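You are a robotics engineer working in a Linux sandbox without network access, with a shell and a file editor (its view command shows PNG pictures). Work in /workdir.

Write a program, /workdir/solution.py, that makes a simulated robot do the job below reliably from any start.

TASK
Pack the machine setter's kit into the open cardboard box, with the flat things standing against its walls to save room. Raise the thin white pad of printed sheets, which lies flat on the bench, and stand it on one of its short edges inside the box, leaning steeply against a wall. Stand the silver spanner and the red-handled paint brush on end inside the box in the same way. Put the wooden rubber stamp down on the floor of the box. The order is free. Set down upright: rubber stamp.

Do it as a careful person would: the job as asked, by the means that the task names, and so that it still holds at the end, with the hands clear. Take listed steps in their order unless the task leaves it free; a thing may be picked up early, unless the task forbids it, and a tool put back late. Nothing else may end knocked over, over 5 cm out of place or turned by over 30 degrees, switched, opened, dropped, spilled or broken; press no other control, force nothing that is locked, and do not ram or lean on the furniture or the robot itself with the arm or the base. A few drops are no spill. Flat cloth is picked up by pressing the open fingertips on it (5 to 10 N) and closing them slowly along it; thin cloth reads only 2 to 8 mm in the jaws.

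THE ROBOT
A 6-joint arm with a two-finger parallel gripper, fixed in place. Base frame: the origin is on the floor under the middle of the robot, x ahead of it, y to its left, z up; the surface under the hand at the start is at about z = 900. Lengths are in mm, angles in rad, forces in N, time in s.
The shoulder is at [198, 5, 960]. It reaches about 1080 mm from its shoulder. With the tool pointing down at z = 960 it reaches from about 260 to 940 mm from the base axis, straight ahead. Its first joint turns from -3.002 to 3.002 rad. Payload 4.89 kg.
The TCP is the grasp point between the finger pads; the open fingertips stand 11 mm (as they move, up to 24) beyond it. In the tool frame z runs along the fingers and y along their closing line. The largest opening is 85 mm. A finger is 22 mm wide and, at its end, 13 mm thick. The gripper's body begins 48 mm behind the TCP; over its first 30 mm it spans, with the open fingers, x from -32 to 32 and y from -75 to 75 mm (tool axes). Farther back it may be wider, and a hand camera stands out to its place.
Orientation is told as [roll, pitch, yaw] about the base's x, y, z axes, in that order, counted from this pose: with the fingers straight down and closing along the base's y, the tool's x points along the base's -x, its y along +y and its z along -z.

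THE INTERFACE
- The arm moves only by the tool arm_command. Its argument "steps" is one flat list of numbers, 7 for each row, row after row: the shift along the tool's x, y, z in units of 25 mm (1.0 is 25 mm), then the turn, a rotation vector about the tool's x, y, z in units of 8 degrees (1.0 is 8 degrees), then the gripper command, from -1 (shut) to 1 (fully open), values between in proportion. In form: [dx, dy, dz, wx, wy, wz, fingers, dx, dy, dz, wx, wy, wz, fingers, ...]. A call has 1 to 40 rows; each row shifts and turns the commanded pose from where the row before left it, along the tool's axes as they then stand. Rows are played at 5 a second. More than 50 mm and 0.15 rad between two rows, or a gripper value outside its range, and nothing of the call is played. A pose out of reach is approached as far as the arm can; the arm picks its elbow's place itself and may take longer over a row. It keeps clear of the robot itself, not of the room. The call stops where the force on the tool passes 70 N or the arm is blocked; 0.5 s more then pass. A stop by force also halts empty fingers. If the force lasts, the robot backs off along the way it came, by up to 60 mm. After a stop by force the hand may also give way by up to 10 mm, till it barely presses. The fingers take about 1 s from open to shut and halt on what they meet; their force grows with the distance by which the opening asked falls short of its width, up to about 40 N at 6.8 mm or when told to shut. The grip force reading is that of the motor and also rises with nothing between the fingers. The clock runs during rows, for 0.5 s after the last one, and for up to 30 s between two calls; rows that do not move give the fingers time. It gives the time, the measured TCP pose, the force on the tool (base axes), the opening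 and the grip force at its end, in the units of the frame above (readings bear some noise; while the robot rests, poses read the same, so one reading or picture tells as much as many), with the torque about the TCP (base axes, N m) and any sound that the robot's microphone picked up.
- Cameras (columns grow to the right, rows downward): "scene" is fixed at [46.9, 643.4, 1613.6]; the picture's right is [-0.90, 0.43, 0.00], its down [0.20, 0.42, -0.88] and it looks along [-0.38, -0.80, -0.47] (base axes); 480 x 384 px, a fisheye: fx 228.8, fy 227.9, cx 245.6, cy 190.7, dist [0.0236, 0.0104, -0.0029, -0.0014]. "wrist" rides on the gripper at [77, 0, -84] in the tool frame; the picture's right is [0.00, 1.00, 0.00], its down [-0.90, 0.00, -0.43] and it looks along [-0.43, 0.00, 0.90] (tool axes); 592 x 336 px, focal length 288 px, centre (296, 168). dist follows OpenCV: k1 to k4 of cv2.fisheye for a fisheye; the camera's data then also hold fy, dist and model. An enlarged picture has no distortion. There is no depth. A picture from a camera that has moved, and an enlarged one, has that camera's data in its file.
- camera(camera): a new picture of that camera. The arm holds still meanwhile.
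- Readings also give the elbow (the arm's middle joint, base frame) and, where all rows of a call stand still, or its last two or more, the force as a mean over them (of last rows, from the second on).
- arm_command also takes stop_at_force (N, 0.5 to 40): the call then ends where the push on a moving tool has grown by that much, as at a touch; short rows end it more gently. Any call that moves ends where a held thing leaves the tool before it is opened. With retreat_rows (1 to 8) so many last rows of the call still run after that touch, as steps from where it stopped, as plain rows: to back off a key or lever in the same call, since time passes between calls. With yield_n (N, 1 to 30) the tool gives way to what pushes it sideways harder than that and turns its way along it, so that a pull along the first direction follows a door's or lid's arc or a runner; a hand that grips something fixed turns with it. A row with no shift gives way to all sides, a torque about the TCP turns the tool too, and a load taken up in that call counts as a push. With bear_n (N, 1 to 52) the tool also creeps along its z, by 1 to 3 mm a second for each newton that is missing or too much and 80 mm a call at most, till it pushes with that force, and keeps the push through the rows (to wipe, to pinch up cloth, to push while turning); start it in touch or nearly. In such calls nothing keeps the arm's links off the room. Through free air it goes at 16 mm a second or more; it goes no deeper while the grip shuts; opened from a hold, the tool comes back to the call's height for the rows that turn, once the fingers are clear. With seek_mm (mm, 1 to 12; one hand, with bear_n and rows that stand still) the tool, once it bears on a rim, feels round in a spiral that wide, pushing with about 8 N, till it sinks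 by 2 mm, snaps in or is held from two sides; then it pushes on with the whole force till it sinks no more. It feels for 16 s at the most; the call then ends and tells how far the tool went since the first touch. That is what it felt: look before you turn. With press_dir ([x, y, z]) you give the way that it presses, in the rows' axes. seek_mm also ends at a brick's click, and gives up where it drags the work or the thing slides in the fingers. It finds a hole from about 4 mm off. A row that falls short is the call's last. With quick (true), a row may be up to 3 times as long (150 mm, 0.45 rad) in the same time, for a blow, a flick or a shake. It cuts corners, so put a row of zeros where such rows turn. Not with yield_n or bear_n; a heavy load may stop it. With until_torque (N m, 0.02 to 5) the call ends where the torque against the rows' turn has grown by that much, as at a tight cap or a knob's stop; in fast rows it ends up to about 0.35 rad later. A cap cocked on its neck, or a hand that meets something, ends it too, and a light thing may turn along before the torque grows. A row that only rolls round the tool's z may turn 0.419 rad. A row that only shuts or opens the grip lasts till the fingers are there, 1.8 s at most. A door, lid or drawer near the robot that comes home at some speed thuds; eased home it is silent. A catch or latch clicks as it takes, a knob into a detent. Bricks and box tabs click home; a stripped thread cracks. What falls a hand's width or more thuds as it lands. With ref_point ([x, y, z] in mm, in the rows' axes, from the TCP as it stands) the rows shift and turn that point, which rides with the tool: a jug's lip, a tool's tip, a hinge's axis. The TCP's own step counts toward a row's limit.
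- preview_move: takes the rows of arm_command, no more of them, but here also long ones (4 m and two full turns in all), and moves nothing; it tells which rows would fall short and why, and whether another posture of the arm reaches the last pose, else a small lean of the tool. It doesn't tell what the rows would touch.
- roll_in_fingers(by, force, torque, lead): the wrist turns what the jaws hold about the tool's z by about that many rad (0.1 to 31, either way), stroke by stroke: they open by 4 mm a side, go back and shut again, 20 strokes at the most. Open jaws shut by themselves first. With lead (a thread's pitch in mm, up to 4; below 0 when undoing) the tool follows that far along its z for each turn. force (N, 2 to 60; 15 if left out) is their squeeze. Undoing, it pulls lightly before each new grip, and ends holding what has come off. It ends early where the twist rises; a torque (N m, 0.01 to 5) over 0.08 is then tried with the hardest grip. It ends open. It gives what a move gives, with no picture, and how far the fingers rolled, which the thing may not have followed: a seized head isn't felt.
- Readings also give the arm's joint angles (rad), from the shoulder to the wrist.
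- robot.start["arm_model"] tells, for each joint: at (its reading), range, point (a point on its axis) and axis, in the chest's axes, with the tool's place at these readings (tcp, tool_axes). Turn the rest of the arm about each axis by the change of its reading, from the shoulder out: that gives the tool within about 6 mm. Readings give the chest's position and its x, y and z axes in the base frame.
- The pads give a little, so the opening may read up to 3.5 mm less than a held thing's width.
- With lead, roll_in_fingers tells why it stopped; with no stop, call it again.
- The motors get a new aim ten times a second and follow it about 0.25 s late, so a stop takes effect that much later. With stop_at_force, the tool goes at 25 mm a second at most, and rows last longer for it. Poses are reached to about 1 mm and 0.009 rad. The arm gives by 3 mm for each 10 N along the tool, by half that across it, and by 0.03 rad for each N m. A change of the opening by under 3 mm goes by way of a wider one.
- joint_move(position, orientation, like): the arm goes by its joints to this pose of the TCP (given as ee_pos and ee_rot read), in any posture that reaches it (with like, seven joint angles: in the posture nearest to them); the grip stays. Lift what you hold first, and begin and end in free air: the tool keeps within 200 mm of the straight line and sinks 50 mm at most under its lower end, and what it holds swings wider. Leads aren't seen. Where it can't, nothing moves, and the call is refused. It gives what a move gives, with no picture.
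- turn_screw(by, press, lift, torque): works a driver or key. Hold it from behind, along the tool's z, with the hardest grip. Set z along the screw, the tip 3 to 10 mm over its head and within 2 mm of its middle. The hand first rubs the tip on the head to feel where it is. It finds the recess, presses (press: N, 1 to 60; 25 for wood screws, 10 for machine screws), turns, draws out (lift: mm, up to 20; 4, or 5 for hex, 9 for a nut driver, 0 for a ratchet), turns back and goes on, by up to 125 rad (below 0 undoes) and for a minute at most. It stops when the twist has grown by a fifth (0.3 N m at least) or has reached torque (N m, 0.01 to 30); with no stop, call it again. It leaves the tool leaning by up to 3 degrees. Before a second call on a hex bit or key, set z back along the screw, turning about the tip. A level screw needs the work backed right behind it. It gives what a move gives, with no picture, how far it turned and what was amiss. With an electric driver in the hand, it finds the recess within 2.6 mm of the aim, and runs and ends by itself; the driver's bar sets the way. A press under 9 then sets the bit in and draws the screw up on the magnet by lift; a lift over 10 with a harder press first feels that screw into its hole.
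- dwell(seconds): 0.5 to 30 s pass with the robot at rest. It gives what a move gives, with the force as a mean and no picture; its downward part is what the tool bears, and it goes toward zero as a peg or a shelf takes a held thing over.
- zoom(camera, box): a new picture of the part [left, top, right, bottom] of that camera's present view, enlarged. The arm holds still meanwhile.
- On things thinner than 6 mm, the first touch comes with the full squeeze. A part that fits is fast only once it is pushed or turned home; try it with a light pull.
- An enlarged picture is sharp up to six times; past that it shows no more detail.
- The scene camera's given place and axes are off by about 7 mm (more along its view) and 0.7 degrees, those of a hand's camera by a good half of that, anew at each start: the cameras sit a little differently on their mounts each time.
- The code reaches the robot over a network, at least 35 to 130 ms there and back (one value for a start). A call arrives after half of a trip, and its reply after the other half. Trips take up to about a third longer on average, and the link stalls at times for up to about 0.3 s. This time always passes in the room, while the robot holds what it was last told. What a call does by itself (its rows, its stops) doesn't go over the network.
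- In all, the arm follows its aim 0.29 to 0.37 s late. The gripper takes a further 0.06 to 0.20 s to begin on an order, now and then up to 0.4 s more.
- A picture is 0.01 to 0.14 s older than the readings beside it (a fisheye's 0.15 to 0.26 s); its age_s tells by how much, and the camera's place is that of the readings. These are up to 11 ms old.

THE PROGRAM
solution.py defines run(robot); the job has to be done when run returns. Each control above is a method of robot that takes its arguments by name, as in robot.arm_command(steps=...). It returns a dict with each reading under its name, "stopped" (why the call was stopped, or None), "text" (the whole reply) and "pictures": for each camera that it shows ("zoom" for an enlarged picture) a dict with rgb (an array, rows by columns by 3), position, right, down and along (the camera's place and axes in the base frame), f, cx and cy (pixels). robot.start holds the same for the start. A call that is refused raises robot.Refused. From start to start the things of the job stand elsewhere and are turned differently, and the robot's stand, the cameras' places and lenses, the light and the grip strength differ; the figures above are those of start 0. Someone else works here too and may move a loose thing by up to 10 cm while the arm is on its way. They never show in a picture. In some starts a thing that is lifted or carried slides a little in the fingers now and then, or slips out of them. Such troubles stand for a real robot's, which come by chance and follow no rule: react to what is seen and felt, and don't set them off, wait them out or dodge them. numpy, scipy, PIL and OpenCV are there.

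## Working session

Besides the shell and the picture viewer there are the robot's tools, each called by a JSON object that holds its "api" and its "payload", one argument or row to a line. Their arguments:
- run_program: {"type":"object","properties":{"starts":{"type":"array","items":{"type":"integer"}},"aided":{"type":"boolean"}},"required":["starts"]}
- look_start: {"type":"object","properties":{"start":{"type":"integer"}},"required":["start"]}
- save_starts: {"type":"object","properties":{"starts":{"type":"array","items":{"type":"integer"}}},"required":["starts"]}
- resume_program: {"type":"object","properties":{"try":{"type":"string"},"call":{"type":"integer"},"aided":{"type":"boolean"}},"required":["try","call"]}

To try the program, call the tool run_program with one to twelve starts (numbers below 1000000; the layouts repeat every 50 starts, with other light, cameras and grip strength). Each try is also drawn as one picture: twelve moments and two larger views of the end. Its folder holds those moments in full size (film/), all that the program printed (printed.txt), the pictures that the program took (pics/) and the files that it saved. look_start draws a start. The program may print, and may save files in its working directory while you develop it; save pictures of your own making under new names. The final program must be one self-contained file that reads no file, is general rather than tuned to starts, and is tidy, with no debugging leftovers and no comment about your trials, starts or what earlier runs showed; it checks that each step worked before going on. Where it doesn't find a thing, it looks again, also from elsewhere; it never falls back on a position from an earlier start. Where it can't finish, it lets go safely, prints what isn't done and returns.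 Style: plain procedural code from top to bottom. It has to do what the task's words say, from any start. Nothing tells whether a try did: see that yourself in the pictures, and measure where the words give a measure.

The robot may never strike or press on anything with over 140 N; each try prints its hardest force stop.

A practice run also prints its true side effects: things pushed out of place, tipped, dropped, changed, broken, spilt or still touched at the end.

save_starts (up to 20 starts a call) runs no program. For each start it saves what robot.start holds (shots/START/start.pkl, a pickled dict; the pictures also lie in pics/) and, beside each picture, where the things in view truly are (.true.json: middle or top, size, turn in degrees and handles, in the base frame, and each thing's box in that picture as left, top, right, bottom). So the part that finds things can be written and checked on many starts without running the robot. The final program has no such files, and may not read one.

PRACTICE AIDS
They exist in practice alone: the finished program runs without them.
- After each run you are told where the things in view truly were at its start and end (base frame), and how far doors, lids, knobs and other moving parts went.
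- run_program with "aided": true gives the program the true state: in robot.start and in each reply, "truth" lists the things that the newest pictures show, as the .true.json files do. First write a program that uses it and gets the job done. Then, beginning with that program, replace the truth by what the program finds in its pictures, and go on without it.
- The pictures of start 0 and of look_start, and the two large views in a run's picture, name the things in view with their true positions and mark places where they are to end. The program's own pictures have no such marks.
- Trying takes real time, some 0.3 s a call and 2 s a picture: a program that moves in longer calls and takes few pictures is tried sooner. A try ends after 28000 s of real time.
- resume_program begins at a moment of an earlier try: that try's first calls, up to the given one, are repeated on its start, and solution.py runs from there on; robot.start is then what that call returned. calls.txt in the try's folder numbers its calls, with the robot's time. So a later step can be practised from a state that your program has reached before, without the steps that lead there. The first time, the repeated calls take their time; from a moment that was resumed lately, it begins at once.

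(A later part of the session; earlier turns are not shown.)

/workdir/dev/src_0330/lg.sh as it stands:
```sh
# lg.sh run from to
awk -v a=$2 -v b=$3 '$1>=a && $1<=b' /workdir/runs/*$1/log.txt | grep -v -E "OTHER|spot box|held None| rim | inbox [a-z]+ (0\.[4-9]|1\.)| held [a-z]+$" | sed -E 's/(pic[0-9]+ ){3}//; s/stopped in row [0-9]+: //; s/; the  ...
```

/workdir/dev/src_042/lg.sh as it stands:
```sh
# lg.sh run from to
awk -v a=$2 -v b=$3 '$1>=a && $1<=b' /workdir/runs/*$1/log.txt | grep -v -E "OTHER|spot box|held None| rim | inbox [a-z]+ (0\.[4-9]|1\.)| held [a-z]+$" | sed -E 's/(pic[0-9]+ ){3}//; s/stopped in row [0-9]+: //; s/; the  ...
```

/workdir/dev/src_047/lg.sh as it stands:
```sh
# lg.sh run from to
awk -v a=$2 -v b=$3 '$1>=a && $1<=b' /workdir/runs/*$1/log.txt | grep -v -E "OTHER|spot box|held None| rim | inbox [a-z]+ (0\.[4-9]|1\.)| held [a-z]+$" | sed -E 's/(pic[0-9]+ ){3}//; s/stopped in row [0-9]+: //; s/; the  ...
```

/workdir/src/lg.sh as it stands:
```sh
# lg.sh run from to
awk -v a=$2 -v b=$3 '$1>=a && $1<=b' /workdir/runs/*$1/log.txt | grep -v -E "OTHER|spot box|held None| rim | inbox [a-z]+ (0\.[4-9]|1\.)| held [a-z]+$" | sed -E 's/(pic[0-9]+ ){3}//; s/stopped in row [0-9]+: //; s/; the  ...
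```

{"api": "run_program", "payload": {
  "starts": [226,219,267,248,276,269],
  "aided": true
}}

```text
start 226: the program ran to its end; ended at 543 s after 193 calls; force stops 0; side effects: none; picture: runs/047_start226/film.png
truly, at the start (base frame, mm): pad of moulding recipe sheets middle [578.0, -169.0, 903.0], turned -12.0 degrees; open cardboard box middle [332.0, -481.0, 1000.0], turned -48.0 degrees; spanner middle [1001.0, 166.0, 904.0], turned 83.0 degrees; paint brush middle [836.0, 20.0, 908.0], turned -152.0 degrees; carton top [333.0, -477.0, 906.0], turned -48.0 degrees
truly, at the end (base frame, mm): pad of moulding recipe sheets middle [392.0, -425.0, 978.0], turned -138.0 degrees; open cardboard box middle [335.0, -481.0, 1000.0], turned -48.0 degrees; spanner middle [268.0, -395.0, 991.0], turned -48.0 degrees; paint brush middle [402.0, -553.0, 1013.0], turned 131.0 degrees; rubber stamp middle [333.0, -478.0, 945.0], turned 133.0 degrees
truly, parts that move: tester ram slides from 0 (shut) to 58 (open) mm: 0 at the start, 0 to 0 on the way, 0 at the end; kitchen scale tare button slides from 0 (shut) to 2 (open) mm: -0 at the start, -0 to -0 on the way, -0 at the end; green test key slides from 0 (shut) to 3 (open) mm: -0 at the start, -0 to -0 on the way, -0 at the end; white back key slides from 0 (shut) to 3 (open) mm: -0 at the start, -0 to -0 on the way, -0 at the end; black forward key slides from 0 (shut) to 3 (open) mm: -0 at the start, -0 to -0 on the way, -0 at the end; green belt on key slides from 0 (shut) to 3 (open) mm: -0 at the start, -0 to -0 on the way, -0 at the end; yellow reset key slides from 0 (shut) to 3 (open) mm: -0 at the start, -0 to -0 on the way, -0 at the end; feed handwheel turns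 from 0 (shut) to 360 (open) degrees: -0 at the start, -0 to -0 on the way, -0 at the end
4 packed

start 219: the program ran to its end; ended at 559 s after 201 calls; force stops 0; side effects: none; picture: runs/047_start219/film.png
truly, at the start (base frame, mm): pad of moulding recipe sheets middle [533.0, -180.0, 903.0], turned 174.0 degrees; open cardboard box middle [381.0, -468.0, 1000.0], turned -59.0 degrees; spanner middle [984.0, 153.0, 904.0], turned -97.0 degrees; paint brush middle [741.0, -11.0, 908.0], turned -20.0 degrees; rubber stamp middle [37.0, -684.0, 939.0], turned 43.0 degrees; carton top [383.0, -464.0, 906.0], turned -59.0 degrees
truly, at the end (base frame, mm): pad of moulding recipe sheets middle [314.0, -372.0, 978.0], turned 123.0 degrees; open cardboard box middle [378.0, -462.0, 1000.0], turned -59.0 degrees; spanner middle [445.0, -415.0, 991.0], turned -147.0 degrees; paint brush middle [434.0, -545.0, 1014.0], turned 122.0 degrees; rubber stamp middle [369.0, -440.0, 945.0], turned -61.0 degrees; carton top [379.0, -459.0, 906.0], turned -59.0 degrees; plastic cup middle [604.0, -363.0, 953.0], turned -150.0 degrees; cup lid middle [250.0, -682.0, 1004.0], turned -130.0 degrees
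truly, parts that move: tester ram slides from 0 (shut) to 58 (open) mm: 0 at the start, 0 to 0 on the way, 0 at the end; kitchen scale tare button slides from 0 (shut) to 2 (open) mm: -0 at the start, -0 to -0 on the way, -0 at the end; blue air valve turns from 0 (shut) to 90 (open) degrees: 0 at the start, 0 to 0 on the way, 0 at the end; green test key slides from 0 (shut) to 3 (open) mm: -0 at the start, -0 to -0 on the way, -0 at the end; green belt on key slides from 0 (shut) to 3 (open) mm: -0 at the start, -0 to -0 on the way, -0 at the end; red belt off key slides from 0 (shut) to 3 (open) mm: -0 at the start, -0 to -0 on the way, -0 at the end; yellow reset key slides from 0 (shut) to 3 (open) mm: -0 at the start, -0 to -0 on the way, -0 at the end; feed handwheel turns from 0 (shut) to 360 (open) degrees: -0 at the start, -0 to -0 on the way, -0 at the end
 157.2 setback brush the brush slipped out of the fingers call59
 386.6 setback spanner the spanner slipped out of the fingers call137
 497.0 setback spanner the spanner slipped out of the fingers call176
4 packed

start 267: the program ran to its end; ended at 576 s after 202 calls; force stops 0; side effects: none; picture: runs/047_start267/film.png
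truly, at the start (base frame, mm): pad of moulding recipe sheets middle [521.0, -28.0, 903.0], turned 133.0 degrees; open cardboard box middle [253.0, -406.0, 1000.0], turned -44.0 degrees; spanner middle [879.0, 231.0, 904.0], turned 77.0 degrees; paint brush middle [773.0, -104.0, 908.0], turned -27.0 degrees; rubber stamp middle [122.0, -957.0, 939.0], turned 141.0 degrees; carton top [253.0, -403.0, 906.0], turned -44.0 degrees; cup lid middle [163.0, -665.0, 1004.0], turned -130.0 degrees
truly, at the end (base frame, mm): pad of moulding recipe sheets middle [368.0, -528.0, 978.0], turned -43.0 degrees; open cardboard box middle [283.0, -466.0, 1000.0], turned -43.0 degrees; spanner middle [245.0, -339.0, 987.0], turned -107.0 degrees; paint brush middle [267.0, -540.0, 1013.0], turned 48.0 degrees; rubber stamp middle [269.0, -450.0, 945.0], turned -40.0 degrees; carton top [283.0, -462.0, 906.0], turned -43.0 degrees; cup lid middle [163.0, -665.0, 1004.0], turned -130.0 degrees; plastic cup middle [516.0, -346.0, 953.0], turned -150.0 degrees; yellow reset key middle [493.0, -655.0, 952.0], slid to -0.0 (shut 0.0, open 3.0); blue find part key middle [528.0, -620.0, 952.0], slid to -0.0 (shut 0.0, open 3.0); green belt on key middle [433.0, -716.0, 952.0], slid to -0.0 (shut 0.0, open 3.0); black forward key middle [564.0, -585.0, 952.0], slid to -0.0 (shut 0.0, open 3.0); red belt off key middle [397.0, -751.0, 952.0], slid to -0.0 (shut 0.0, open 3.0); white back key middle [599.0, -549.0, 952.0], slid to -0.0 (shut 0.0, open 3.0); plastic cup middle [92.0, -728.0, 953.0], turned -110.0 degrees; red main switch middle [552.0, -700.0, 957.0], turned to 0.0 degrees (shut -90.0, open 0.0)
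truly, parts that move: tester ram slides from 0 (shut) to 58 (open) mm: 0 at the start, 0 to 0 on the way, 0 at the end; kitchen scale tare button slides from 0 (shut) to 2 (open) mm: -0 at the start, -0 to -0 on the way, -0 at the end; blue air valve turns from 0 (shut) to 90 (open) degrees: 0 at the start, 0 to 0 on the way, 0 at the end; green test key slides from 0 (shut) to 3 (open) mm: -0 at the start, -0 to -0 on the way, -0 at the end; yellow reset key slides from 0 (shut) to 3 (open) mm: -0 at the start, -0 to -0 on the way, -0 at the end; blue find part key slides from 0 (shut) to 3 (open) mm: -0 at the start, -0 to -0 on the way, -0 at the end; green belt on key slides from 0 (shut) to 3 (open) mm: -0 at the start, -0 to -0 on the way, -0 at the end; black forward key slides from 0 (shut) to 3 (open) mm: -0 at the start, -0 to -0 on the way, -0 at the end
 201.5 setback brush the brush slipped out of the fingers call74
 333.5 setback pad the pad slipped out of the fingers call122
 393.5 setback spanner the spanner slipped out of the fingers call144
 421.1 setback spanner the spanner slipped out of the fingers call156
 483.6 setback spanner the spanner slipped out of the fingers call175
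4 packed

start 248: the program ran to its end; ended at 484 s after 165 calls; force stops 0; side effects: none; picture: runs/047_start248/film.png
truly, at the start (base frame, mm): pad of moulding recipe sheets middle [595.0, -127.0, 903.0], turned -111.0 degrees; open cardboard box middle [429.0, -475.0, 1000.0], turned -44.0 degrees; spanner middle [991.0, 259.0, 904.0], turned 136.0 degrees; paint brush middle [752.0, -233.0, 908.0], turned -147.0 degrees; rubber stamp middle [282.0, -1010.0, 939.0], turned -90.0 degrees; carton top [429.0, -472.0, 906.0], turned -44.0 degrees
truly, at the end (base frame, mm): pad of moulding recipe sheets middle [348.0, -398.0, 978.0], turned -44.0 degrees; open cardboard box middle [427.0, -474.0, 1000.0], turned -44.0 degrees; spanner middle [377.0, -526.0, 991.0], turned 44.0 degrees; paint brush middle [498.0, -539.0, 1013.0], turned 135.0 degrees; rubber stamp middle [429.0, -474.0, 945.0], turned 135.0 degrees; cup lid middle [335.0, -740.0, 1004.0], turned -130.0 degrees; plastic cup middle [335.0, -740.0, 953.0], turned -130.0 degrees
truly, parts that move: tester ram slides from 0 (shut) to 58 (open) mm: 0 at the start, 0 to 0 on the way, 0 at the end; green test key slides from 0 (shut) to 3 (open) mm: -0 at the start, -0 to -0 on the way, -0 at the end; green belt on key slides from 0 (shut) to 3 (open) mm: -0 at the start, -0 to -0 on the way, -0 at the end; feed handwheel turns from 0 (shut) to 360 (open) degrees: -0 at the start, -0 to -0 on the way, -0 at the end; red belt off key slides from 0 (shut) to 3 (open) mm: -0 at the start, -0 to -0 on the way, -0 at the end; red emergency stop button slides from 0 (shut) to 6 (open) mm: 0 at the start, 0 to 0 on the way, 0 at the end; red main switch turns from -90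 (shut) to 0 (open) degrees: 0 at the start, 0 to 0 on the way, 0 at the end; white back key slides from 0 (shut) to 3 (open) mm: -0 at the start, -0 to -0 on the way, -0 at the end
4 packed

start 276: the program ran to its end; ended at 547 s after 194 calls; force stops 0; side effects: none; picture: runs/047_start276/film.png
truly, at the start (base frame, mm): pad of moulding recipe sheets middle [578.0, -169.0, 903.0], turned -12.0 degrees; open cardboard box middle [332.0, -481.0, 1000.0], turned -48.0 degrees; spanner middle [1001.0, 166.0, 904.0], turned 83.0 degrees; paint brush middle [836.0, 20.0, 908.0], turned -152.0 degrees; carton top [333.0, -477.0, 906.0], turned -48.0 degrees
truly, at the end (base frame, mm): pad of moulding recipe sheets middle [391.0, -421.0, 978.0], turned -138.0 degrees; open cardboard box middle [334.0, -479.0, 1000.0], turned -48.0 degrees; spanner middle [264.0, -397.0, 991.0], turned -48.0 degrees; paint brush middle [404.0, -549.0, 1013.0], turned 129.0 degrees; rubber stamp middle [334.0, -473.0, 945.0], turned 131.0 degrees; carton top [335.0, -476.0, 906.0], turned -48.0 degrees
truly, parts that move: tester ram slides from 0 (shut) to 58 (open) mm: 0 at the start, 0 to 0 on the way, 0 at the end; kitchen scale tare button slides from 0 (shut) to 2 (open) mm: -0 at the start, -0 to -0 on the way, -0 at the end; green test key slides from 0 (shut) to 3 (open) mm: -0 at the start, -0 to -0 on the way, -0 at the end; black forward key slides from 0 (shut) to 3 (open) mm: -0 at the start, -0 to -0 on the way, -0 at the end; white back key slides from 0 (shut) to 3 (open) mm: -0 at the start, -0 to -0 on the way, -0 at the end; green belt on key slides from 0 (shut) to 3 (open) mm: -0 at the start, -0 to -0 on the way, -0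 at the end; yellow reset key slides from 0 (shut) to 3 (open) mm: -0 at the start, -0 to -0 on the way, -0 at the end; feed handwheel turns from 0 (shut) to 360 (open) degrees: -0 at the start, -0 to -0 on the way, -0 at the end
 152.1 setback stamp the stamp slipped out of the fingers call55
 478.7 setback spanner the spanner slipped out of the fingers call169
4 packed

start 269: the program ran to its end; ended at 548 s after 204 calls; force stops 0; side effects: none; picture: runs/047_start269/film.png
truly, at the start (base frame, mm): pad of moulding recipe sheets middle [533.0, -180.0, 903.0], turned 174.0 degrees; open cardboard box middle [381.0, -468.0, 1000.0], turned -59.0 degrees; spanner middle [984.0, 153.0, 904.0], turned -97.0 degrees; paint brush middle [741.0, -11.0, 908.0], turned -20.0 degrees; rubber stamp middle [37.0, -684.0, 939.0], turned 43.0 degrees; carton top [383.0, -465.0, 906.0], turned -59.0 degrees; cup lid middle [250.0, -682.0, 1004.0], turned -130.0 degrees
truly, at the end (base frame, mm): pad of moulding recipe sheets middle [319.0, -378.0, 978.0], turned 121.0 degrees; open cardboard box middle [381.0, -467.0, 1000.0], turned -59.0 degrees; spanner middle [448.0, -428.0, 991.0], turned -148.0 degrees; paint brush middle [433.0, -551.0, 1013.0], turned 121.0 degrees; rubber stamp middle [383.0, -466.0, 945.0], turned -59.0 degrees; carton top [382.0, -464.0, 906.0], turned -59.0 degrees; plastic cup middle [604.0, -363.0, 953.0], turned -150.0 degrees; cup lid middle [250.0, -682.0, 1004.0], turned -130.0 degrees
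truly, parts that move: tester ram slides from 0 (shut) to 58 (open) mm: 0 at the start, 0 to 0 on the way, 0 at the end; kitchen scale tare button slides from 0 (shut) to 2 (open) mm: -0 at the start, -0 to -0 on the way, -0 at the end; blue air valve turns from 0 (shut) to 90 (open) degrees: 0 at the start, 0 to 0 on the way, 0 at the end; green test key slides from 0 (shut) to 3 (open) mm: -0 at the start, -0 to -0 on the way, -0 at the end; green belt on key slides from 0 (shut) to 3 (open) mm: -0 at the start, -0 to -0 on the way, -0 at the end; yellow reset key slides from 0 (shut) to 3 (open) mm: -0 at the start, -0 to -0 on the way, -0 at the end; red belt off key slides from 0 (shut) to 3 (open) mm: -0 at the start, -0 to -0 on the way, -0 at the end; feed handwheel turns from 0 (shut) to 360 (open) degrees: -0 at the start, -0 to -0 on the way, -0 at the end
 113.0 setback stamp the stamp slipped out of the fingers call42
 230.1 setback brush the brush slipped out of the fingers call80
4 packed
```

```bash
cd /workdir/src; python st.py 047; cat /tmp/syn47.txt; grep -n "MOVED box\|MOVED floor" /workdir/runs/047_start267/log.txt
```

```text
047_start219 558.6 st:ta br:ta br:ta pa:sl pa:pi sp:sl sp:ta sp:sh sp:ta sp:ta  pad: 104 906 1051 spanner: 78 906 1077 brush: 77 905 1123 stamp: 0 906 984
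     157.2 call59 STOP the held thing left the tool rows 5 p [665.1, 20.6, 992.3] w 0.2 held brush since 3.5
     157.2 call59 SLIP brush [47.  -0.1 66.6] -> [  2.7   0.4 115.7] w 0.2 tilt 0 since 3.5 z 992.3
     157.2 setback brush the brush slipped out of the fingers call59
     293.9 call105 SLIP pad [ 1.4 -1.  86.9] -> [ 7.3 -0.9 88.5] w 6.0 tilt 99 since 21.8 z 1277.5
     305.2 floor True 17.33
     336.0 spot spanner 0.47 [975.9 149.6 904.5 y81.4] err [ 4.4 -7.6] 178.4 tilt 1 pic35
     386.6 call137 STOP the held thing left the tool rows 37 p [426.6, -424.7, 1279.6] w 0.0 held spanner since 15.1
     386.6 call137 SLIP spanner [25.2 -0.2 59.1] -> [-88.1  65.9 480.3] w 0.0 tilt 1 since 15.1 z 1279.6
     386.6 setback spanner the spanner slipped out of the fingers call137
     497.0 call176 STOP the held thing left the tool rows 35 p [690.9, -86.8, 977.3] w 0.0 held spanner since 12.2
     497.0 call176 SLIP spanner [23.8 -1.2 57.6] -> [-13.8 -32.7  88. ] w 0.0 tilt 1 since 12.2 z 977.3
     497.0 setback spanner the spanner slipped out of the fingers call176
     539.2 call192 SLIP spanner [25.9 -0.6 59.4] -> [24.5 -0.3 62.4] w 12.4 tilt 79 since 19.7 z 1178.4
     548.4 grip 0.52 [ 3.3  0.1 -3.2 -0.8] 9.89 pic54 inhand [24.3 -0.9 62.5] model [28.4  0.1 60.4] tilt 79 model 76
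     558.6 inbox spanner 0.36 [453.6 -405.9 990.6 y-136.6] err [-12.2  -2.9] 10.4 tilt 78 my 73 dz -0 pic55
047_start226 543.0 st:sh st:ta br:sh br:ta pa:sl pa:pi sp:sl sp:sl sp:sl sp:ta  pad: 106 906 1050 spanner: 76 906 1077 brush: 76 905 1122 stamp: 0 906 984
     34.7 spot box 0.65 [339.0 -484.7 1100.0 y131.9] err [ 9.7 -0.7] -0.1 tilt None pic13
047_start248 484.3 st:sh st:ta br:sh br:ta pa:sl pa:pi sp:sl sp:ta  pad: 106 906 1050 spanner: 76 905 1076 brush: 75 904 1121 stamp: 0 906 984
047_start267 575.4 st:sh st:ta br:ta br:ta pa:sl pa:pi sp:ta sp:ta sp:ta sp:pr  pad: 106 906 1050 spanner: 80 901 1073 brush: 75 904 1121 stamp: 0 906 984
     196.4 call72 SLIP brush [48.7 -1.6 68.4] -> [ -1.9  -2.6 112.1] w 23.4 tilt 1 since 3.1 z 993.6
     196.4 grip 0.43 [27.3  1.3 -4.3 -1.2] 78.78 pic22 inhand [ -2.6  -2.6 112.8] model [47.7  0.4 67.5] tilt 0 model 0
     201.5 call74 STOP the held thing left the tool rows 33 p [704.3, -66.6, 994.0] w 0.2 held brush since 8.2
     201.5 setback brush the brush slipped out of the fingers call74
     239.2 call88 SLIP brush [46.  -0.5 65.6] -> [43.   0.1 68.6] w 30.5 tilt 63 since 18.2 z 1232.6
     243.9 grip 0.86 [ 4.   0.6 -0.3 -1.3] 11.43 pic26 inhand [43.3 -0.4 68.7] model [46.   0.5 64.5] tilt 79 model 76
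     333.5 call122 STOP the held thing left the tool rows 28 p [370.9, -530.6, 1278.9] w 0.0 held pad since 16.1
     333.5 call122 SLIP pad [ 1.6 -0.  74. ] -> [ -2.1  41.  298.1] w 0.0 tilt 106 since 16.1 z 1278.9
     333.5 setback pad the pad slipped out of the fingers call122
     393.5 call144 STOP the held thing left the tool rows 36 p [592.7, -204.0, 1173.7] w 0.1 held spanner since 13.3
     393.5 call144 SLIP spanner [25.7 -0.5 59.2] -> [ 58.8  36.2 294.4] w 0.1 tilt 1 since 13.3 z 1173.7
     393.5 setback spanner the spanner slipped out of the fingers call144
     421.1 call156 STOP the held thing left the tool rows 5 p [574.0, -71.4, 994.5] w 0.0 held spanner since 3.8
     421.1 call156 SLIP spanner [21.6 -0.8 55.3] -> [-32.9   4.7  97.7] w 0.0 tilt 1 since 3.8 z 994.5
     421.1 setback spanner the spanner slipped out of the fingers call156
     456.4 call170 STOP t: 456.4
     483.6 call175 STOP the held thing left the tool rows 27 p [215.1, -397.3, 1057.2] w 0.0 held spanner since 38.4
     483.6 call175 SLIP spanner [21.3 -0.1 55.9] -> [ 29.  -47.6  73.6] w 0.0 tilt 83 since 38.4 z 1057.2
     483.6 setback spanner the spanner slipped out of the fingers call175
047_start269 547.9 st:ta st:ta br:ta br:ta pa:sl pa:sl pa:pi sp:sl sp:sl sp:sl sp:ta  pad: 107 906 1049 spanner: 75 906 1076 brush: 76 905 1122 stamp: 0 906 984
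     113.0 call42 STOP the held thing left the tool rows 40 p [371.1, -448.4, 1018.4] w 0.0 held stamp since 19.5
     113.0 call42 SLIP stamp [-12.5   0.4  17.1] -> [-32.1   5.5  66.2] w 0.0 tilt 0 since 19.5 z 1018.4
     113.0 setback stamp the stamp slipped out of the fingers call42
     221.0 call78 SLIP brush [41.2 -0.3 71.5] -> [29.  -1.3 80.1] w 31.1 tilt 17 since 3.1 z 992.4
     221.0 grip 0.79 [18.1  0.5  0.4 -0.4] 51.45 pic26 inhand [29.  -1.3 80.1] model [45.  -0.7 63.7] tilt 17 model 0
     230.1 call80 STOP the held thing left the tool rows 40 p [635.1, -72.3, 1042.4] w 0.2 held brush since 12.2
     230.1 call80 SLIP brush [29.  -1.3 80.1] -> [-67.1  14.9 116.3] w 0.2 tilt 0 since 12.2 z 1042.4
     230.1 setback brush the brush slipped out of the fingers call80
     261.7 call93 SLIP brush [46.5 -0.6 67.4] -> [42.9 -1.  70.7] w 31.0 tilt 5 since 3.1 z 991.9
     261.7 grip 0.88 [4.9 0.2 2.4 0. ] 14.70 pic29 inhand [42.9 -1.  70.7] model [45.2 -0.9 64.3] tilt 5 model 0
     274.7 call95 SLIP brush [42.9 -1.  70.7] -> [31.6 -3.4 78.1] w 31.0 tilt 85 since 16.1 z 1320.7
     274.7 grip 0.80 [ 9.9  2.2 -2.   0.8] 29.50 pic30 inhand [31.6 -3.4 78.1] model [43.  -0.2 69.9] tilt 85 model 76
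     386.2 call139 SLIP pad [-0.6  0.1 74.7] -> [ 4.8 -0.7 82.1] w 6.0 tilt 98 since 20.2 z 1278.2
     397.7 floor True 11.33
     425.7 spot spanner 0.53 [977.8 163.5 904.5 y75.5] err [-9.7 -7.4] 172.5 tilt 1 pic46
     446.4 spot spanner 0.54 [972.7 162.8 904.5 y76.5] err [-9.  -8.3] 172.5 tilt 1 pic49
047_start276 546.5 st:sh st:ta st:ta br:sh br:ta pa:sl pa:pi sp:sl sp:ta sp:ta  pad: 105 906 1050 spanner: 76 906 1076 brush: 76 905 1122 stamp: 0 906 984
     152.1 call55 STOP the held thing left the tool rows 40 p [162.6, -673.1, 1101.8] w 0.0 held stamp since 14.5
     152.1 call55 SLIP stamp [ 0.9  0.3 20.3] -> [ 65.7 -25.7 158.1] w 0.0 tilt 0 since 14.5 z 1101.8
     152.1 setback stamp the stamp slipped out of the fingers call55
     226.1 shut 24.30 19.00
     240.0 call85 SLIP brush [38.  -1.3 15.8] -> [36.7  0.  19.2] w 24.2 tilt 4 since 13.9 z 932.5
     242.8 call86 SLIP brush [36.7  0.  19.2] -> [36.4  0.1 16.7] w 24.2 tilt 1 since 16.7 z 924.8
     277.6 call100 SLIP brush [48.8 -1.8 66.5] -> [39.5  0.1 75.4] w 30.9 tilt 85 since 14.4 z 1320.5
     277.6 grip 0.84 [9.4 0.2 1.  0. ] 27.11 pic26 inhand [39.5  0.1 75.4] model [46.3 -0.6 64.2] tilt 85 model 76
     372.8 call133 SLIP pad [ 3.3 -0.2 73.9] -> [ 3.   0.3 76.7] w 5.7 tilt 97 since 17.2 z 1277.0
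     411.0 spot spanner 0.53 [999.9 165.7 904.5 y82.6] err [-0.5  1.1] -0.4 tilt 1 pic37
     424.9 spot spanner 0.51 [998.7 164.7 904.5 y83.4] err [-1.6  2.1] 0.4 tilt 1 pic39
     435.1 spot spanner 0.54 [962.9 149.9 904.5 y76.8] err [-0.1  0.1] -0.2 tilt 1 pic40
     478.7 call169 STOP the held thing left the tool rows 40 p [697.4, -184.4, 1123.6] w 0.0 held spanner since 13.3
     478.7 call169 SLIP spanner [24.5  0.1 57.5] -> [ 15.  -21.7 266.1] w 0.0 tilt 1 since 13.3 z 1123.6
     478.7 setback spanner the spanner slipped out of the fingers call169
0 -45 st: take br: take pa: slide pinch sp: take  22
1 -45 st: take br: take pa: slide pinch sp: shift take  31
2 -45 st: take br: take pa: slide pinch sp: take  24
3 0 st: take br: take pa: slide pinch sp: shift take  35
4 0 st: take br: take pa: slide pinch sp: slide take  48
5 0 st: take br: take pa: slide pinch sp: take  59
6 -45 st: take br: take pa: slide pinch sp: shift take  31
7 -45 st: take br: take pa: slide pinch sp: slide take  28
8 0 st: take br: take pa: slide pinch sp: take  28
9 -45 st: take br: shift take pa: slide pinch sp: take  21
10 -45 st: take br: take pa: slide pinch sp: take  25
11 0 st: take br: take pa: slide pinch sp: shift take  32
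12 0 st: take br: take pa: slide pinch sp: take  20
13 -45 st: take br: take pa: slide pinch sp: shift take  27
14 0 st: take br: take pa: slide pinch sp: take  31
15 -45 st: take br: shift take pa: slide pinch sp: shift take  32
16 -45 st: take br: take pa: slide pinch sp: shift take  32
17 -45 st: take br: take pa: slide pinch sp: take  35
18 -45 st: take br: shift take pa: slide pinch sp: shift take  43
19 -45 st: take br: shift take pa: slide pinch sp: take  31
20 -45 st: take br: shift take pa: slide pinch sp: take  36
21 -45 st: take br: take pa: slide pinch sp: slide take  40
22 -45 st: take br: take pa: slide pinch sp: take  44
23 0 st: take br: shift take pa: slide pinch sp: take  31
24 -45 st: take br: take pa: slide pinch sp: slide take  34
25 -45 st: take br: take pa: slide pinch sp: take  35
26 -45 st: take br: take pa: slide pinch sp: slide take  32
27 -45 st: take br: take pa: slide pinch sp: shift take  24
28 0 st: take br: take pa: slide pinch sp: shift take  25
29 -45 st: take br: take pa: slide pinch sp: take  26
30 0 st: take br: shift take pa: slide pinch sp: take  23
2:  41.5 MOVED box [ 253. -406. 1000.] -44.00 -> [ 285. -468. 1000.] -43.00 tilt 0 pic11
112: 494.5 MOVED box [ 285. -468. 1000.] -43.00 -> [ 283. -466. 1000.] -43.00 tilt 0 pic49
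```

```bash
cd /workdir/src; cat d_1know.py
```

```text
# ---------------------------------------------------------------- keeping track of the bench

def on_bench(points, margin=0.0):
    depth, along = np.moveaxis(within(job.bench, points)[..., :2], -1, 0)
    return (depth > margin) & (along > job.bench_ends[0] + margin) & (along < job.bench_ends[1] - margin)


def map_clutter():
    """Keep of the surveyed points those that belong to neither the box nor the kit, as columns on the bench."""
    keep = from_box(job.points) > 6
    for name, T in job.things.items():
        balls = moved_balls(T, thing_balls(name))
        gaps, nearest = cKDTree(balls[:, :2]).query(job.points[:, :2])
        keep &= gaps - balls[nearest, 3] > 11
    job.points = job.points[keep]
    cells = np.unique(np.round(job.points / [4, 4, 8]), axis=0) * [4, 4, 8]
    columns = np.vstack([cells - drop * EZ for drop in range(0, 190, 8)])
    job.clutter = cKDTree(np.unique(columns[columns[:, 2] > BENCH_Z], axis=0))


def match_on_bench(name, views, middle, half, bonus=0.0):
    """The likeliest (likeness, pose) of a thing of the kit on the bench within `half` of the frame `middle`."""
    masks = [beside_box(view) for view in views]
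    if name == "stamp":
        def allowed(point):
            return on_bench(point, -10) and np.all(np.abs(within(middle, point)[:2]) < np.add(half, 20))
        return match_stamp(views, masks, allowed)
    plane = flat_pose(*middle[:2, 3], BENCH_Z + FACE_Z[name], yaw_of(middle))
    sink = (SIZE[name][2] / 2 - FACE_Z[name]) * EZ
    found = [[(likeness, shifted(T, sink)) for likeness, T in match(looks_of(face), views, masks, plane, half, bonus)]
             for face in (faces(name) if name == "pad" else [name])]
    if name == "spanner" and len(views) == 1:
        return likeliest(closer_look(views[0], [T for likeness, T in found[0] if likeness > 0.28]))
    return likeliest(best for best, *_ in found)


def spot(name, views, middle, half, bonus=0.0, doubt=1.0):
    """The pose of a thing on the bench, or None; with doubt under 1 a poorer likeness will do."""
    likeness, T = match_on_bench(name, views, middle, half, bonus)
    log("spot", name, likeness, T)
    return T if likeness > SURE[name] * doubt else None


def spot_in_box(name, views):
    """How likely a thing is in the box, on a scale where 1 is sure, and its pose there."""
    likeness, T = likeliest_in_box(name, views)
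    log("deep", name, likeness, T, *views)
    return likeness / SURE_IN_BOX[name], T


def spot_box(views, middle, half):
    """The pose of the box, from its rim, within `half` of the frame `middle`; or None."""
    plane = flat_pose(*middle[:2, 3], RIM_Z, yaw_of(middle))
    likeness, T = match(looks_of("box"), views, [beside_held(view) for view in views], plane, half)[0]
    log("spot", "box", likeness, T)
    if likeness < SURE["box"]:
        return None
    return flat_pose(*T[:2, 3], BENCH_Z, yaw_of(middle) + wrap(2 * (yaw_of(T) - yaw_of(middle))) / 2)


def whole_bench():
    return job.bench @ pose([260, job.bench_ends.mean(), 0]), (260, np.ptp(job.bench_ends) / 2)


def survey():
    """Find the bench, the box, the kit and the clutter."""
    job.gap = SHUT
    for azimuth in (0, 0.5, -0.5):
        views = [sweep_to(620 * heading(azimuth), -6 * DEG)]
        if views[0] is not None and find_bench(views):
            break
    else:
        raise Setback("the bench was not found")
    job.box = None
    for shift in (0, 45):
        views += survey_views(shift)
        calibrate(views)
        balance_white(views)
        for view in views:
            view.free = hand_free(view, SHUT)
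        find_bench(views)
        job.box = spot_box(views, *whole_bench())
        if job.box is not None:
            break
    else:
        raise Setback("the box was not found")
    job.points = placed(job.bench, block(np.arange(20, BACK_DEPTH, 30), np.arange(*job.bench_ends, 30), [150]))
    map_clutter()
    map_bench(filled_in(views))


def filled_in(views):
    """These pictures, and more of the stretches of the bench that the sweep could not reach."""
    for count, along in enumerate(np.arange(500, job.bench_ends[0] + 120, -80)):
        if min(abs(within(job.bench, view.pose[:3, 3])[1] - along) for view in views) > 55:
            target = placed(job.bench, [[160 if count % 2 else 270, along, 0]])[0]
            try:
                views = views + [look_at(target, 500, yaw_of(job.bench))]
            except Setback:
                continue
    return views


def map_bench(views):
    """Note where the kit lies on the bench, and what else stands there."""
    for name in sorted(set(SIZE) - boxed_things()):
        T = spot(name, views, *whole_bench())
        if T is not None:
            job.things[name] = T
    points = surface_points(views, [beside_box(view) for view in views], np.arange(BENCH_Z - 16, BENCH_Z + 180, 8))
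    points = points[(points[:, 2] > BENCH_Z + 10) & on_bench(points, -12)]
    job.points = points[cKDTree(points).query(points, 14)[0][:, -1] < 9]
    map_clutter()


def fresh_views():
    """New pictures of the whole bench."""
    job.gap = SHUT
    look_at(placed(job.bench, [[150, 500, 0]])[0], 520)
    return filled_in(survey_views(job.dice.uniform(-45, 45)))


def look_at(target, height, square=None, aside=np.zeros(3)):
    """A picture of a point from about so high above it, if possible with the picture's top along `square`."""
    inward = unit((ARM_BASE - target) * [1, 1, 0])
    plans = []
    for lower, nearer, top in product((0, 40, 80), (0, 35, 100, 200, 300), np.arange(12) * np.pi / 6):
        top = top + (0 if square is None else square)
        goal = camera_pose(target + aside + (height - lower) * EZ + nearer * inward, target, heading(top), 9 * DEG)
        Q = joints_for(goal[None])
        if Q is not None:
            askew = 0 if square is None else abs(np.sin(top - square))
            cost = lower / 10 + nearer / 8 + 7 * askew + 1.5 * np.linalg.norm(Q[0] - job.joints)
            plans.append((cost, [([goal], *load())], goal))
    goal = best_plan(plans, 15, 30)
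    if goal is None:
        raise Setback("there is no place to look from")
    travel(goal)
    return snap()


def find_box():
    """Look down into the box and bring its pose, and that of what is in it, up to date."""
    for height in (330, 330, 380, 380):
        view = look_at(job.box[:3, 3] + (RIM_Z - BENCH_Z) * EZ, height, yaw_of(job.box) + np.pi / 2)
        box = spot_box([view], job.box, (150, 150))
        if box is not None:
            change, moved = box @ np.linalg.inv(job.box), apart(box, job.box)
            job.things.update({name: change @ T for name, T in job.things.items() if in_box(T)})
            job.box = box
            if moved < 25:
                return view
    raise Setback("the box was not found again")


def box_views():
    """Pictures of the inside of the box from over its four sides."""
    return [look_at(job.box[:3, 3] + 60 * EZ, 380, yaw_of(job.box) + np.pi / 2, job.box[:3, :3] @ [x, y, 0])
            for x, y in ((85, 0), (0, 65), (-85, 0), (0, -65))]


def stands_well(name, T):
    return in_box(T) and (T[2, 2] > 0.98 if name == "stamp" else abs(T[2, 0]) > np.sin(STEEP))


def record(name, T):
    """Note where a thing was seen, and whether it counts as packed; the stamp only does once it was set down."""
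    job.things[name] = T
    job.lost.discard(name)
    if not stands_well(name, T):
        job.packed.discard(name)
    elif name != "stamp":
        job.packed.add(name)


def check_box():
    """Make sure that what has been packed still stands as it should; what has fallen shows well on the floor."""
    job.gap = OPEN
    view, views = find_box(), None
    for name in [name for name in ORDER if name in job.packed]:
        likeness, T = seen_in_box(name, view)
        log("inbox", name, likeness, T)
        if likeness < SURE["packed"] or not stands_well(name, T):
            views = views or box_views()
            sureness, T = spot_in_box(name, views)
            if sureness < (0.8 if between(T, job.things[name]) < 30 else 1):
                continue
        record(name, T)


def look_round(name, place):
    """The pose of a thing on the bench round a place, or None; the camera keeps to the side away from the box."""
    place = flat_pose(*place[:2, 3], BENCH_Z, yaw_of(place))
    aside = unit(place[:3, 3] - job.box[:3, 3]) * job.dice.uniform(10, 70) * in_box(place, 150)
    return spot(name, [look_at(place[:3, 3], 420, aside=aside)], place, (220, 220))


def sightings(name):
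    """Poses of a thing, or None, from one place to look after the other; a doubtful one comes last."""
    last, sureness = job.things.get(name), None
    if last is not None and not in_box(last):
        yield look_round(name, last)
    if last is not None and in_box(last, 200):
        check_box()
        sureness, boxed = spot_in_box(name, box_views())
        yield boxed if sureness > 1 else None
    else:
        yield from sightings_on_bench(name)
    sides = [job.box @ pose([*(BOX_HALF + 70) * side, 0]) for side in ((1, 0), (0, 1), (-1, 0), (0, -1))]
    for side in sorted(sides, key=lambda side: between(side, job.things.get(name, job.bench))):
        if on_bench(side[:3, 3], -40):
            yield look_round(name, side)
    if sureness is None:
        sureness, boxed = spot_in_box(name, box_views())
    else:
        yield from sightings_on_bench(name)
    yield boxed if sureness > 0.8 else None


def sightings_on_bench(name):
    guess = spot(name, fresh_views(), *whole_bench(), doubt=0.5)
    if guess is not None:
        yield look_round(name, guess)


def search(name):
    """Look for a thing round its last place, in the box and all over the bench."""
    new = name not in job.things
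    job.lost.add(name)
    T = next((T for T in sightings(name) if T is not None), None)
    if T is None:
        raise Setback(f"the {name} was not found")
    record(name, T)
    if new:
        map_clutter()


def still_there(name, last):
    """Whether a thing is about at its last pose; if it looks the same both ways round, it is taken the old way."""
    T = job.things[name]
    if name in ("pad", "stamp") and T[:3, 0] @ last[:3, 0] < 0 and T[2, 2] > 0.9:
        T = job.things[name] = T @ pose([0, 0, 0], turn(EZ, np.pi))
    return between(T, last) < 12 and T[:3, 0] @ last[:3, 0] > (0.9 if name == "stamp" else 0.99)


def look_again(name):
    """Look at a thing from here, and from better places if it is not as expected; tells whether it is."""
    last = job.things[name]
    T = None if in_box(last) else spot(name, [snap()], last, (60, 60), 0.08)
    if T is not None:
        job.things[name] = T
    if T is None or not still_there(name, last):
        search(name)
    return still_there(name, last)
```

View /workdir/runs/047_start267/film.png

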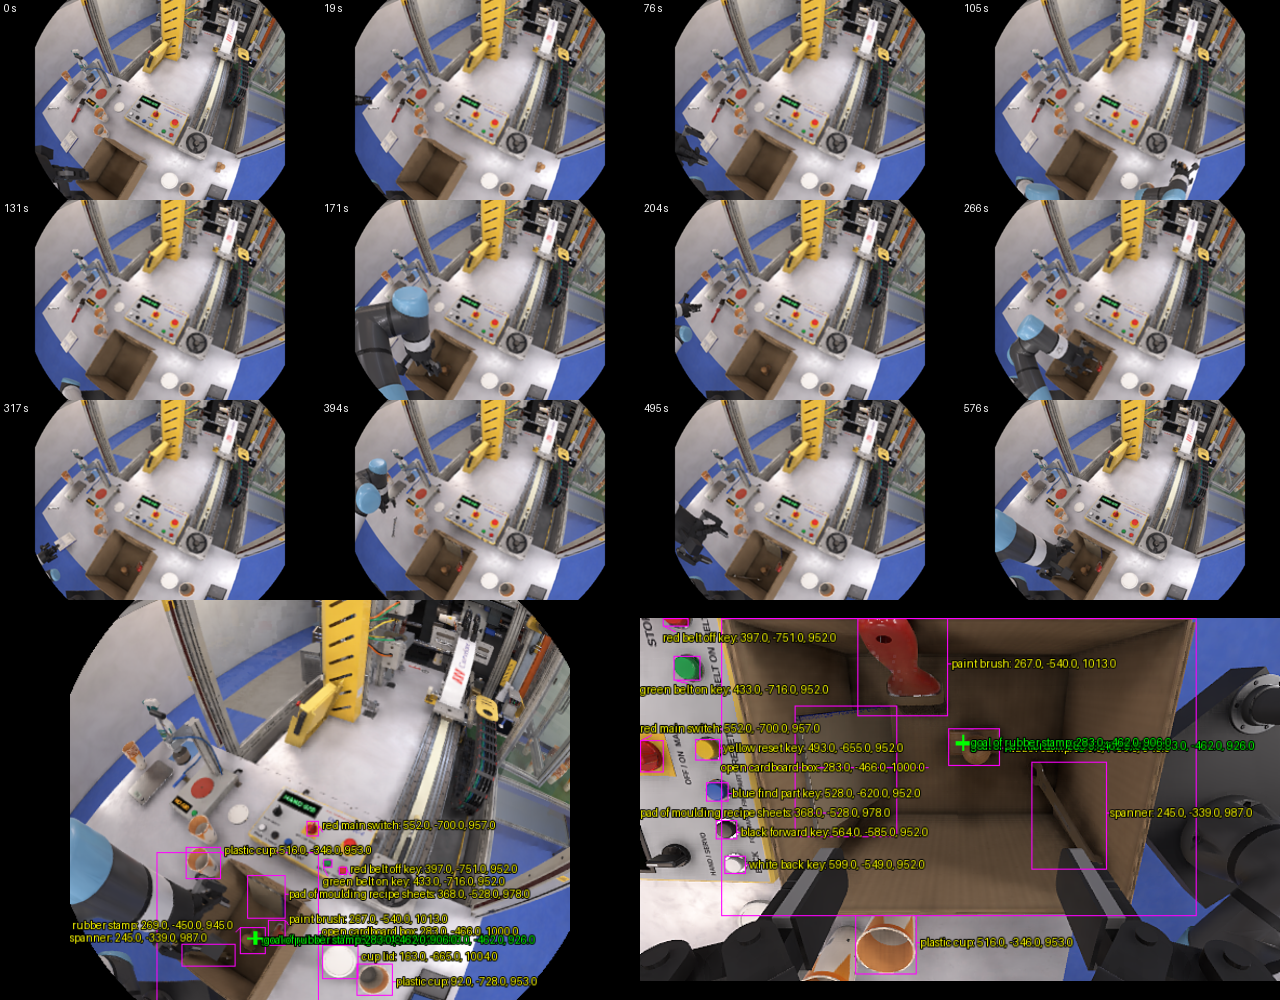

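```bash
cd /workdir/src; sh lg.sh 047_start267 420 600 170; cat fin.py
```

```text
 421 call156 STOP the held thing left the tool [] rows 5 p [574.0, -71.4, 994.5] w 0.0 held spanner since 3.8
 421 call156 SLIP spanner [21.6 -0.8 55.3] -> [-32.9 4.7 97.7] w 0.0 tilt 1 since 3.8 z 994.5
 421 setback spanner the spanner slipped out of the fingers call156
 425 MOVED spanner [632. -73. 904.] -3.00 -> [623. -79. 904.] -3.00 tilt 1 pic44
 425 spot spanner 0.66 [622.0 -83.7 904.5 y-5.5] err [-0.8 -4.7] -2.5 tilt 1 pic44
 425 move spanner take call159
 432 spot spanner 0.93 [622.5 -81.4 904.5 y-3.7] err [-0.4 -2.5] -0.7 tilt 1 pic45
 441 touch 0.22
 445 shut 12.70 12.60
 448 grip 0.90 [-0.6 0.1 -0.2 -2.2] 1.77 pic46 inhand [21.7 0.3 54.7] model [21.9 2.3 54.4] tilt 1 model 0
 456 call170 STOP t: 456.4
 469 over pic47 inhand [21.1 0.1 55.8] model [21.9 2.3 54.4] tilt 77 model 76 call172
 469 grip 0.67 [-0.3 -0.3 -1.4 -1.2] 2.29 pic47 inhand [21.1 0.1 55.8] model [21.9 2.3 54.4] tilt 77 model 76
 475 grip 0.83 [-0. -0.2 -0.2 -0.9] 1.56 pic48 inhand [21.3 -0.1 55.9] model [21.9 2.3 54.4] tilt 77 model 76
 483 call175 STOP the held thing left the tool [] rows 27 p [215.1, -397.3, 1057.2] w 0.0 held spanner since 38.4
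 483 call175 SLIP spanner [21.3 -0.1 55.9] -> [ 29. -47.6 73.6] w 0.0 tilt 83 since 38.4 z 1057.2
 483 setback spanner the spanner slipped out of the fingers call175
 494 MOVED pad [ 370. -531. 978.] -43.00 -> [ 368. -528. 978.] -43.00 tilt 106 pic49
 494 MOVED box [ 285. -468. 1000.] -43.00 -> [ 283. -466. 1000.] -43.00 tilt 0 pic49
 494 MOVED spanner [ 220. -401. 1116.] -43.00 -> [ 240. -355. 979.] -108.00 tilt 83 pic49
 504 deep spanner 0.53 [239.0 -358.2 982.3 y-109.2] pic53 err [3.4 0. ] -1.2 tilt 83 my 109 dz 3 pic53
 504 move spanner prop call186
 565 MOVED spanner [ 240. -355. 979.] -108.00 -> [ 245. -339. 987.] -107.00 tilt 80 pic54
 575 deep spanner 0.60 [246.0 -339.7 988.9 y-111.5] pic58 err [0.4 1.2] -4.5 tilt 80 my 77 dz 2 pic58
 575 END {'brush', 'stamp', 'pad', 'spanner'}
 575 cpu 177.17
 575 TRUE {'pad': (106, [906.0, 1050.0]), 'spanner': (80, [901.0, 1073.0]), 'brush': (75, [904.0, 1121.0]), 'stamp': (0, [906.0, 984.0])}
"""build the final solution.py (no logging) and lint it"""
import re,ast,sys,subprocess,collections
subprocess.run('sh mk.sh',shell=True,check=True)
L=[l for l in open('core.py').read().split('\n') if not re.match(r'\s*(log\(|job\.dbg)',l)]
s='\n'.join(L).rstrip('\n')+'\n'
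out=sys.argv[1] if len(sys.argv)>1 else '../solution.py'
open(out,'w').write(s); t=ast.parse(s); compile(s,out,'exec')
loads=collections.Counter(n.id for n in ast.walk(t) if isinstance(n,ast.Name) and isinstance(n.ctx,ast.Load))
for n in t.body:
    names=[n.name] if isinstance(n,(ast.FunctionDef,ast.ClassDef)) else [x.id for x in ast.walk(n) if isinstance(x,ast.Name) and isinstance(x.ctx,ast.Store)] if isinstance(n,ast.Assign) else [(a.asname or a.name) for a in n.names] if isinstance(n,(ast.Import,ast.ImportFrom)) else []
    for k in names:
        if not loads[k] and k!='run': print('unused',k)
    if isinstance(n,ast.FunctionDef):
        ld={x.id for x in ast.walk(n) if isinstance(x,ast.Name) and isinstance(x.ctx,ast.Load)}
        st={x.id for x in ast.walk(n) if isinstance(x,ast.Name) and isinstance(x.ctx,ast.Store)}|{a.arg for a in ast.walk(n) if isinstance(a,ast.arg)}
        for k in st-ld-{'_'}: print('unused local',n.name,k)
import builtins
defined={x.id for x in ast.walk(t) if isinstance(x,ast.Name) and isinstance(x.ctx,ast.Store)}|{x.name for x in ast.walk(t) if isinstance(x,(ast.FunctionDef,ast.ClassDef,ast.ExceptHandler))}|{a.arg for a in ast.walk(t) if isinstance(a,ast.arg)}|{(a.asname or a.name) for n in t.body if isinstance(n,(ast.Import,ast.ImportFrom)) for a in n.names}|set(dir(builtins))
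print('undefined',set(loads)-defined)
print(len(L),'lines; over 120:',sum(len(l)>120 for l in L),'max',max(map(len,L)))
```

```bash
cd /workdir/src; python fin.py; cp ../solution.py /workdir/dev/solution_048.py; cat /tmp/syn47.txt | tail -9
```

```text
undefined set()
2444 lines; over 120: 0 max 120
23 0 st: take br: shift take pa: slide pinch sp: take  31
24 -45 st: take br: take pa: slide pinch sp: slide take  34
25 -45 st: take br: take pa: slide pinch sp: take  35
26 -45 st: take br: take pa: slide pinch sp: slide take  32
27 -45 st: take br: take pa: slide pinch sp: shift take  24
28 0 st: take br: take pa: slide pinch sp: shift take  25
29 -45 st: take br: take pa: slide pinch sp: take  26
30 0 st: take br: shift take pa: slide pinch sp: take  23
31 -45 st: take br: take pa: slide pinch sp: take  23
```

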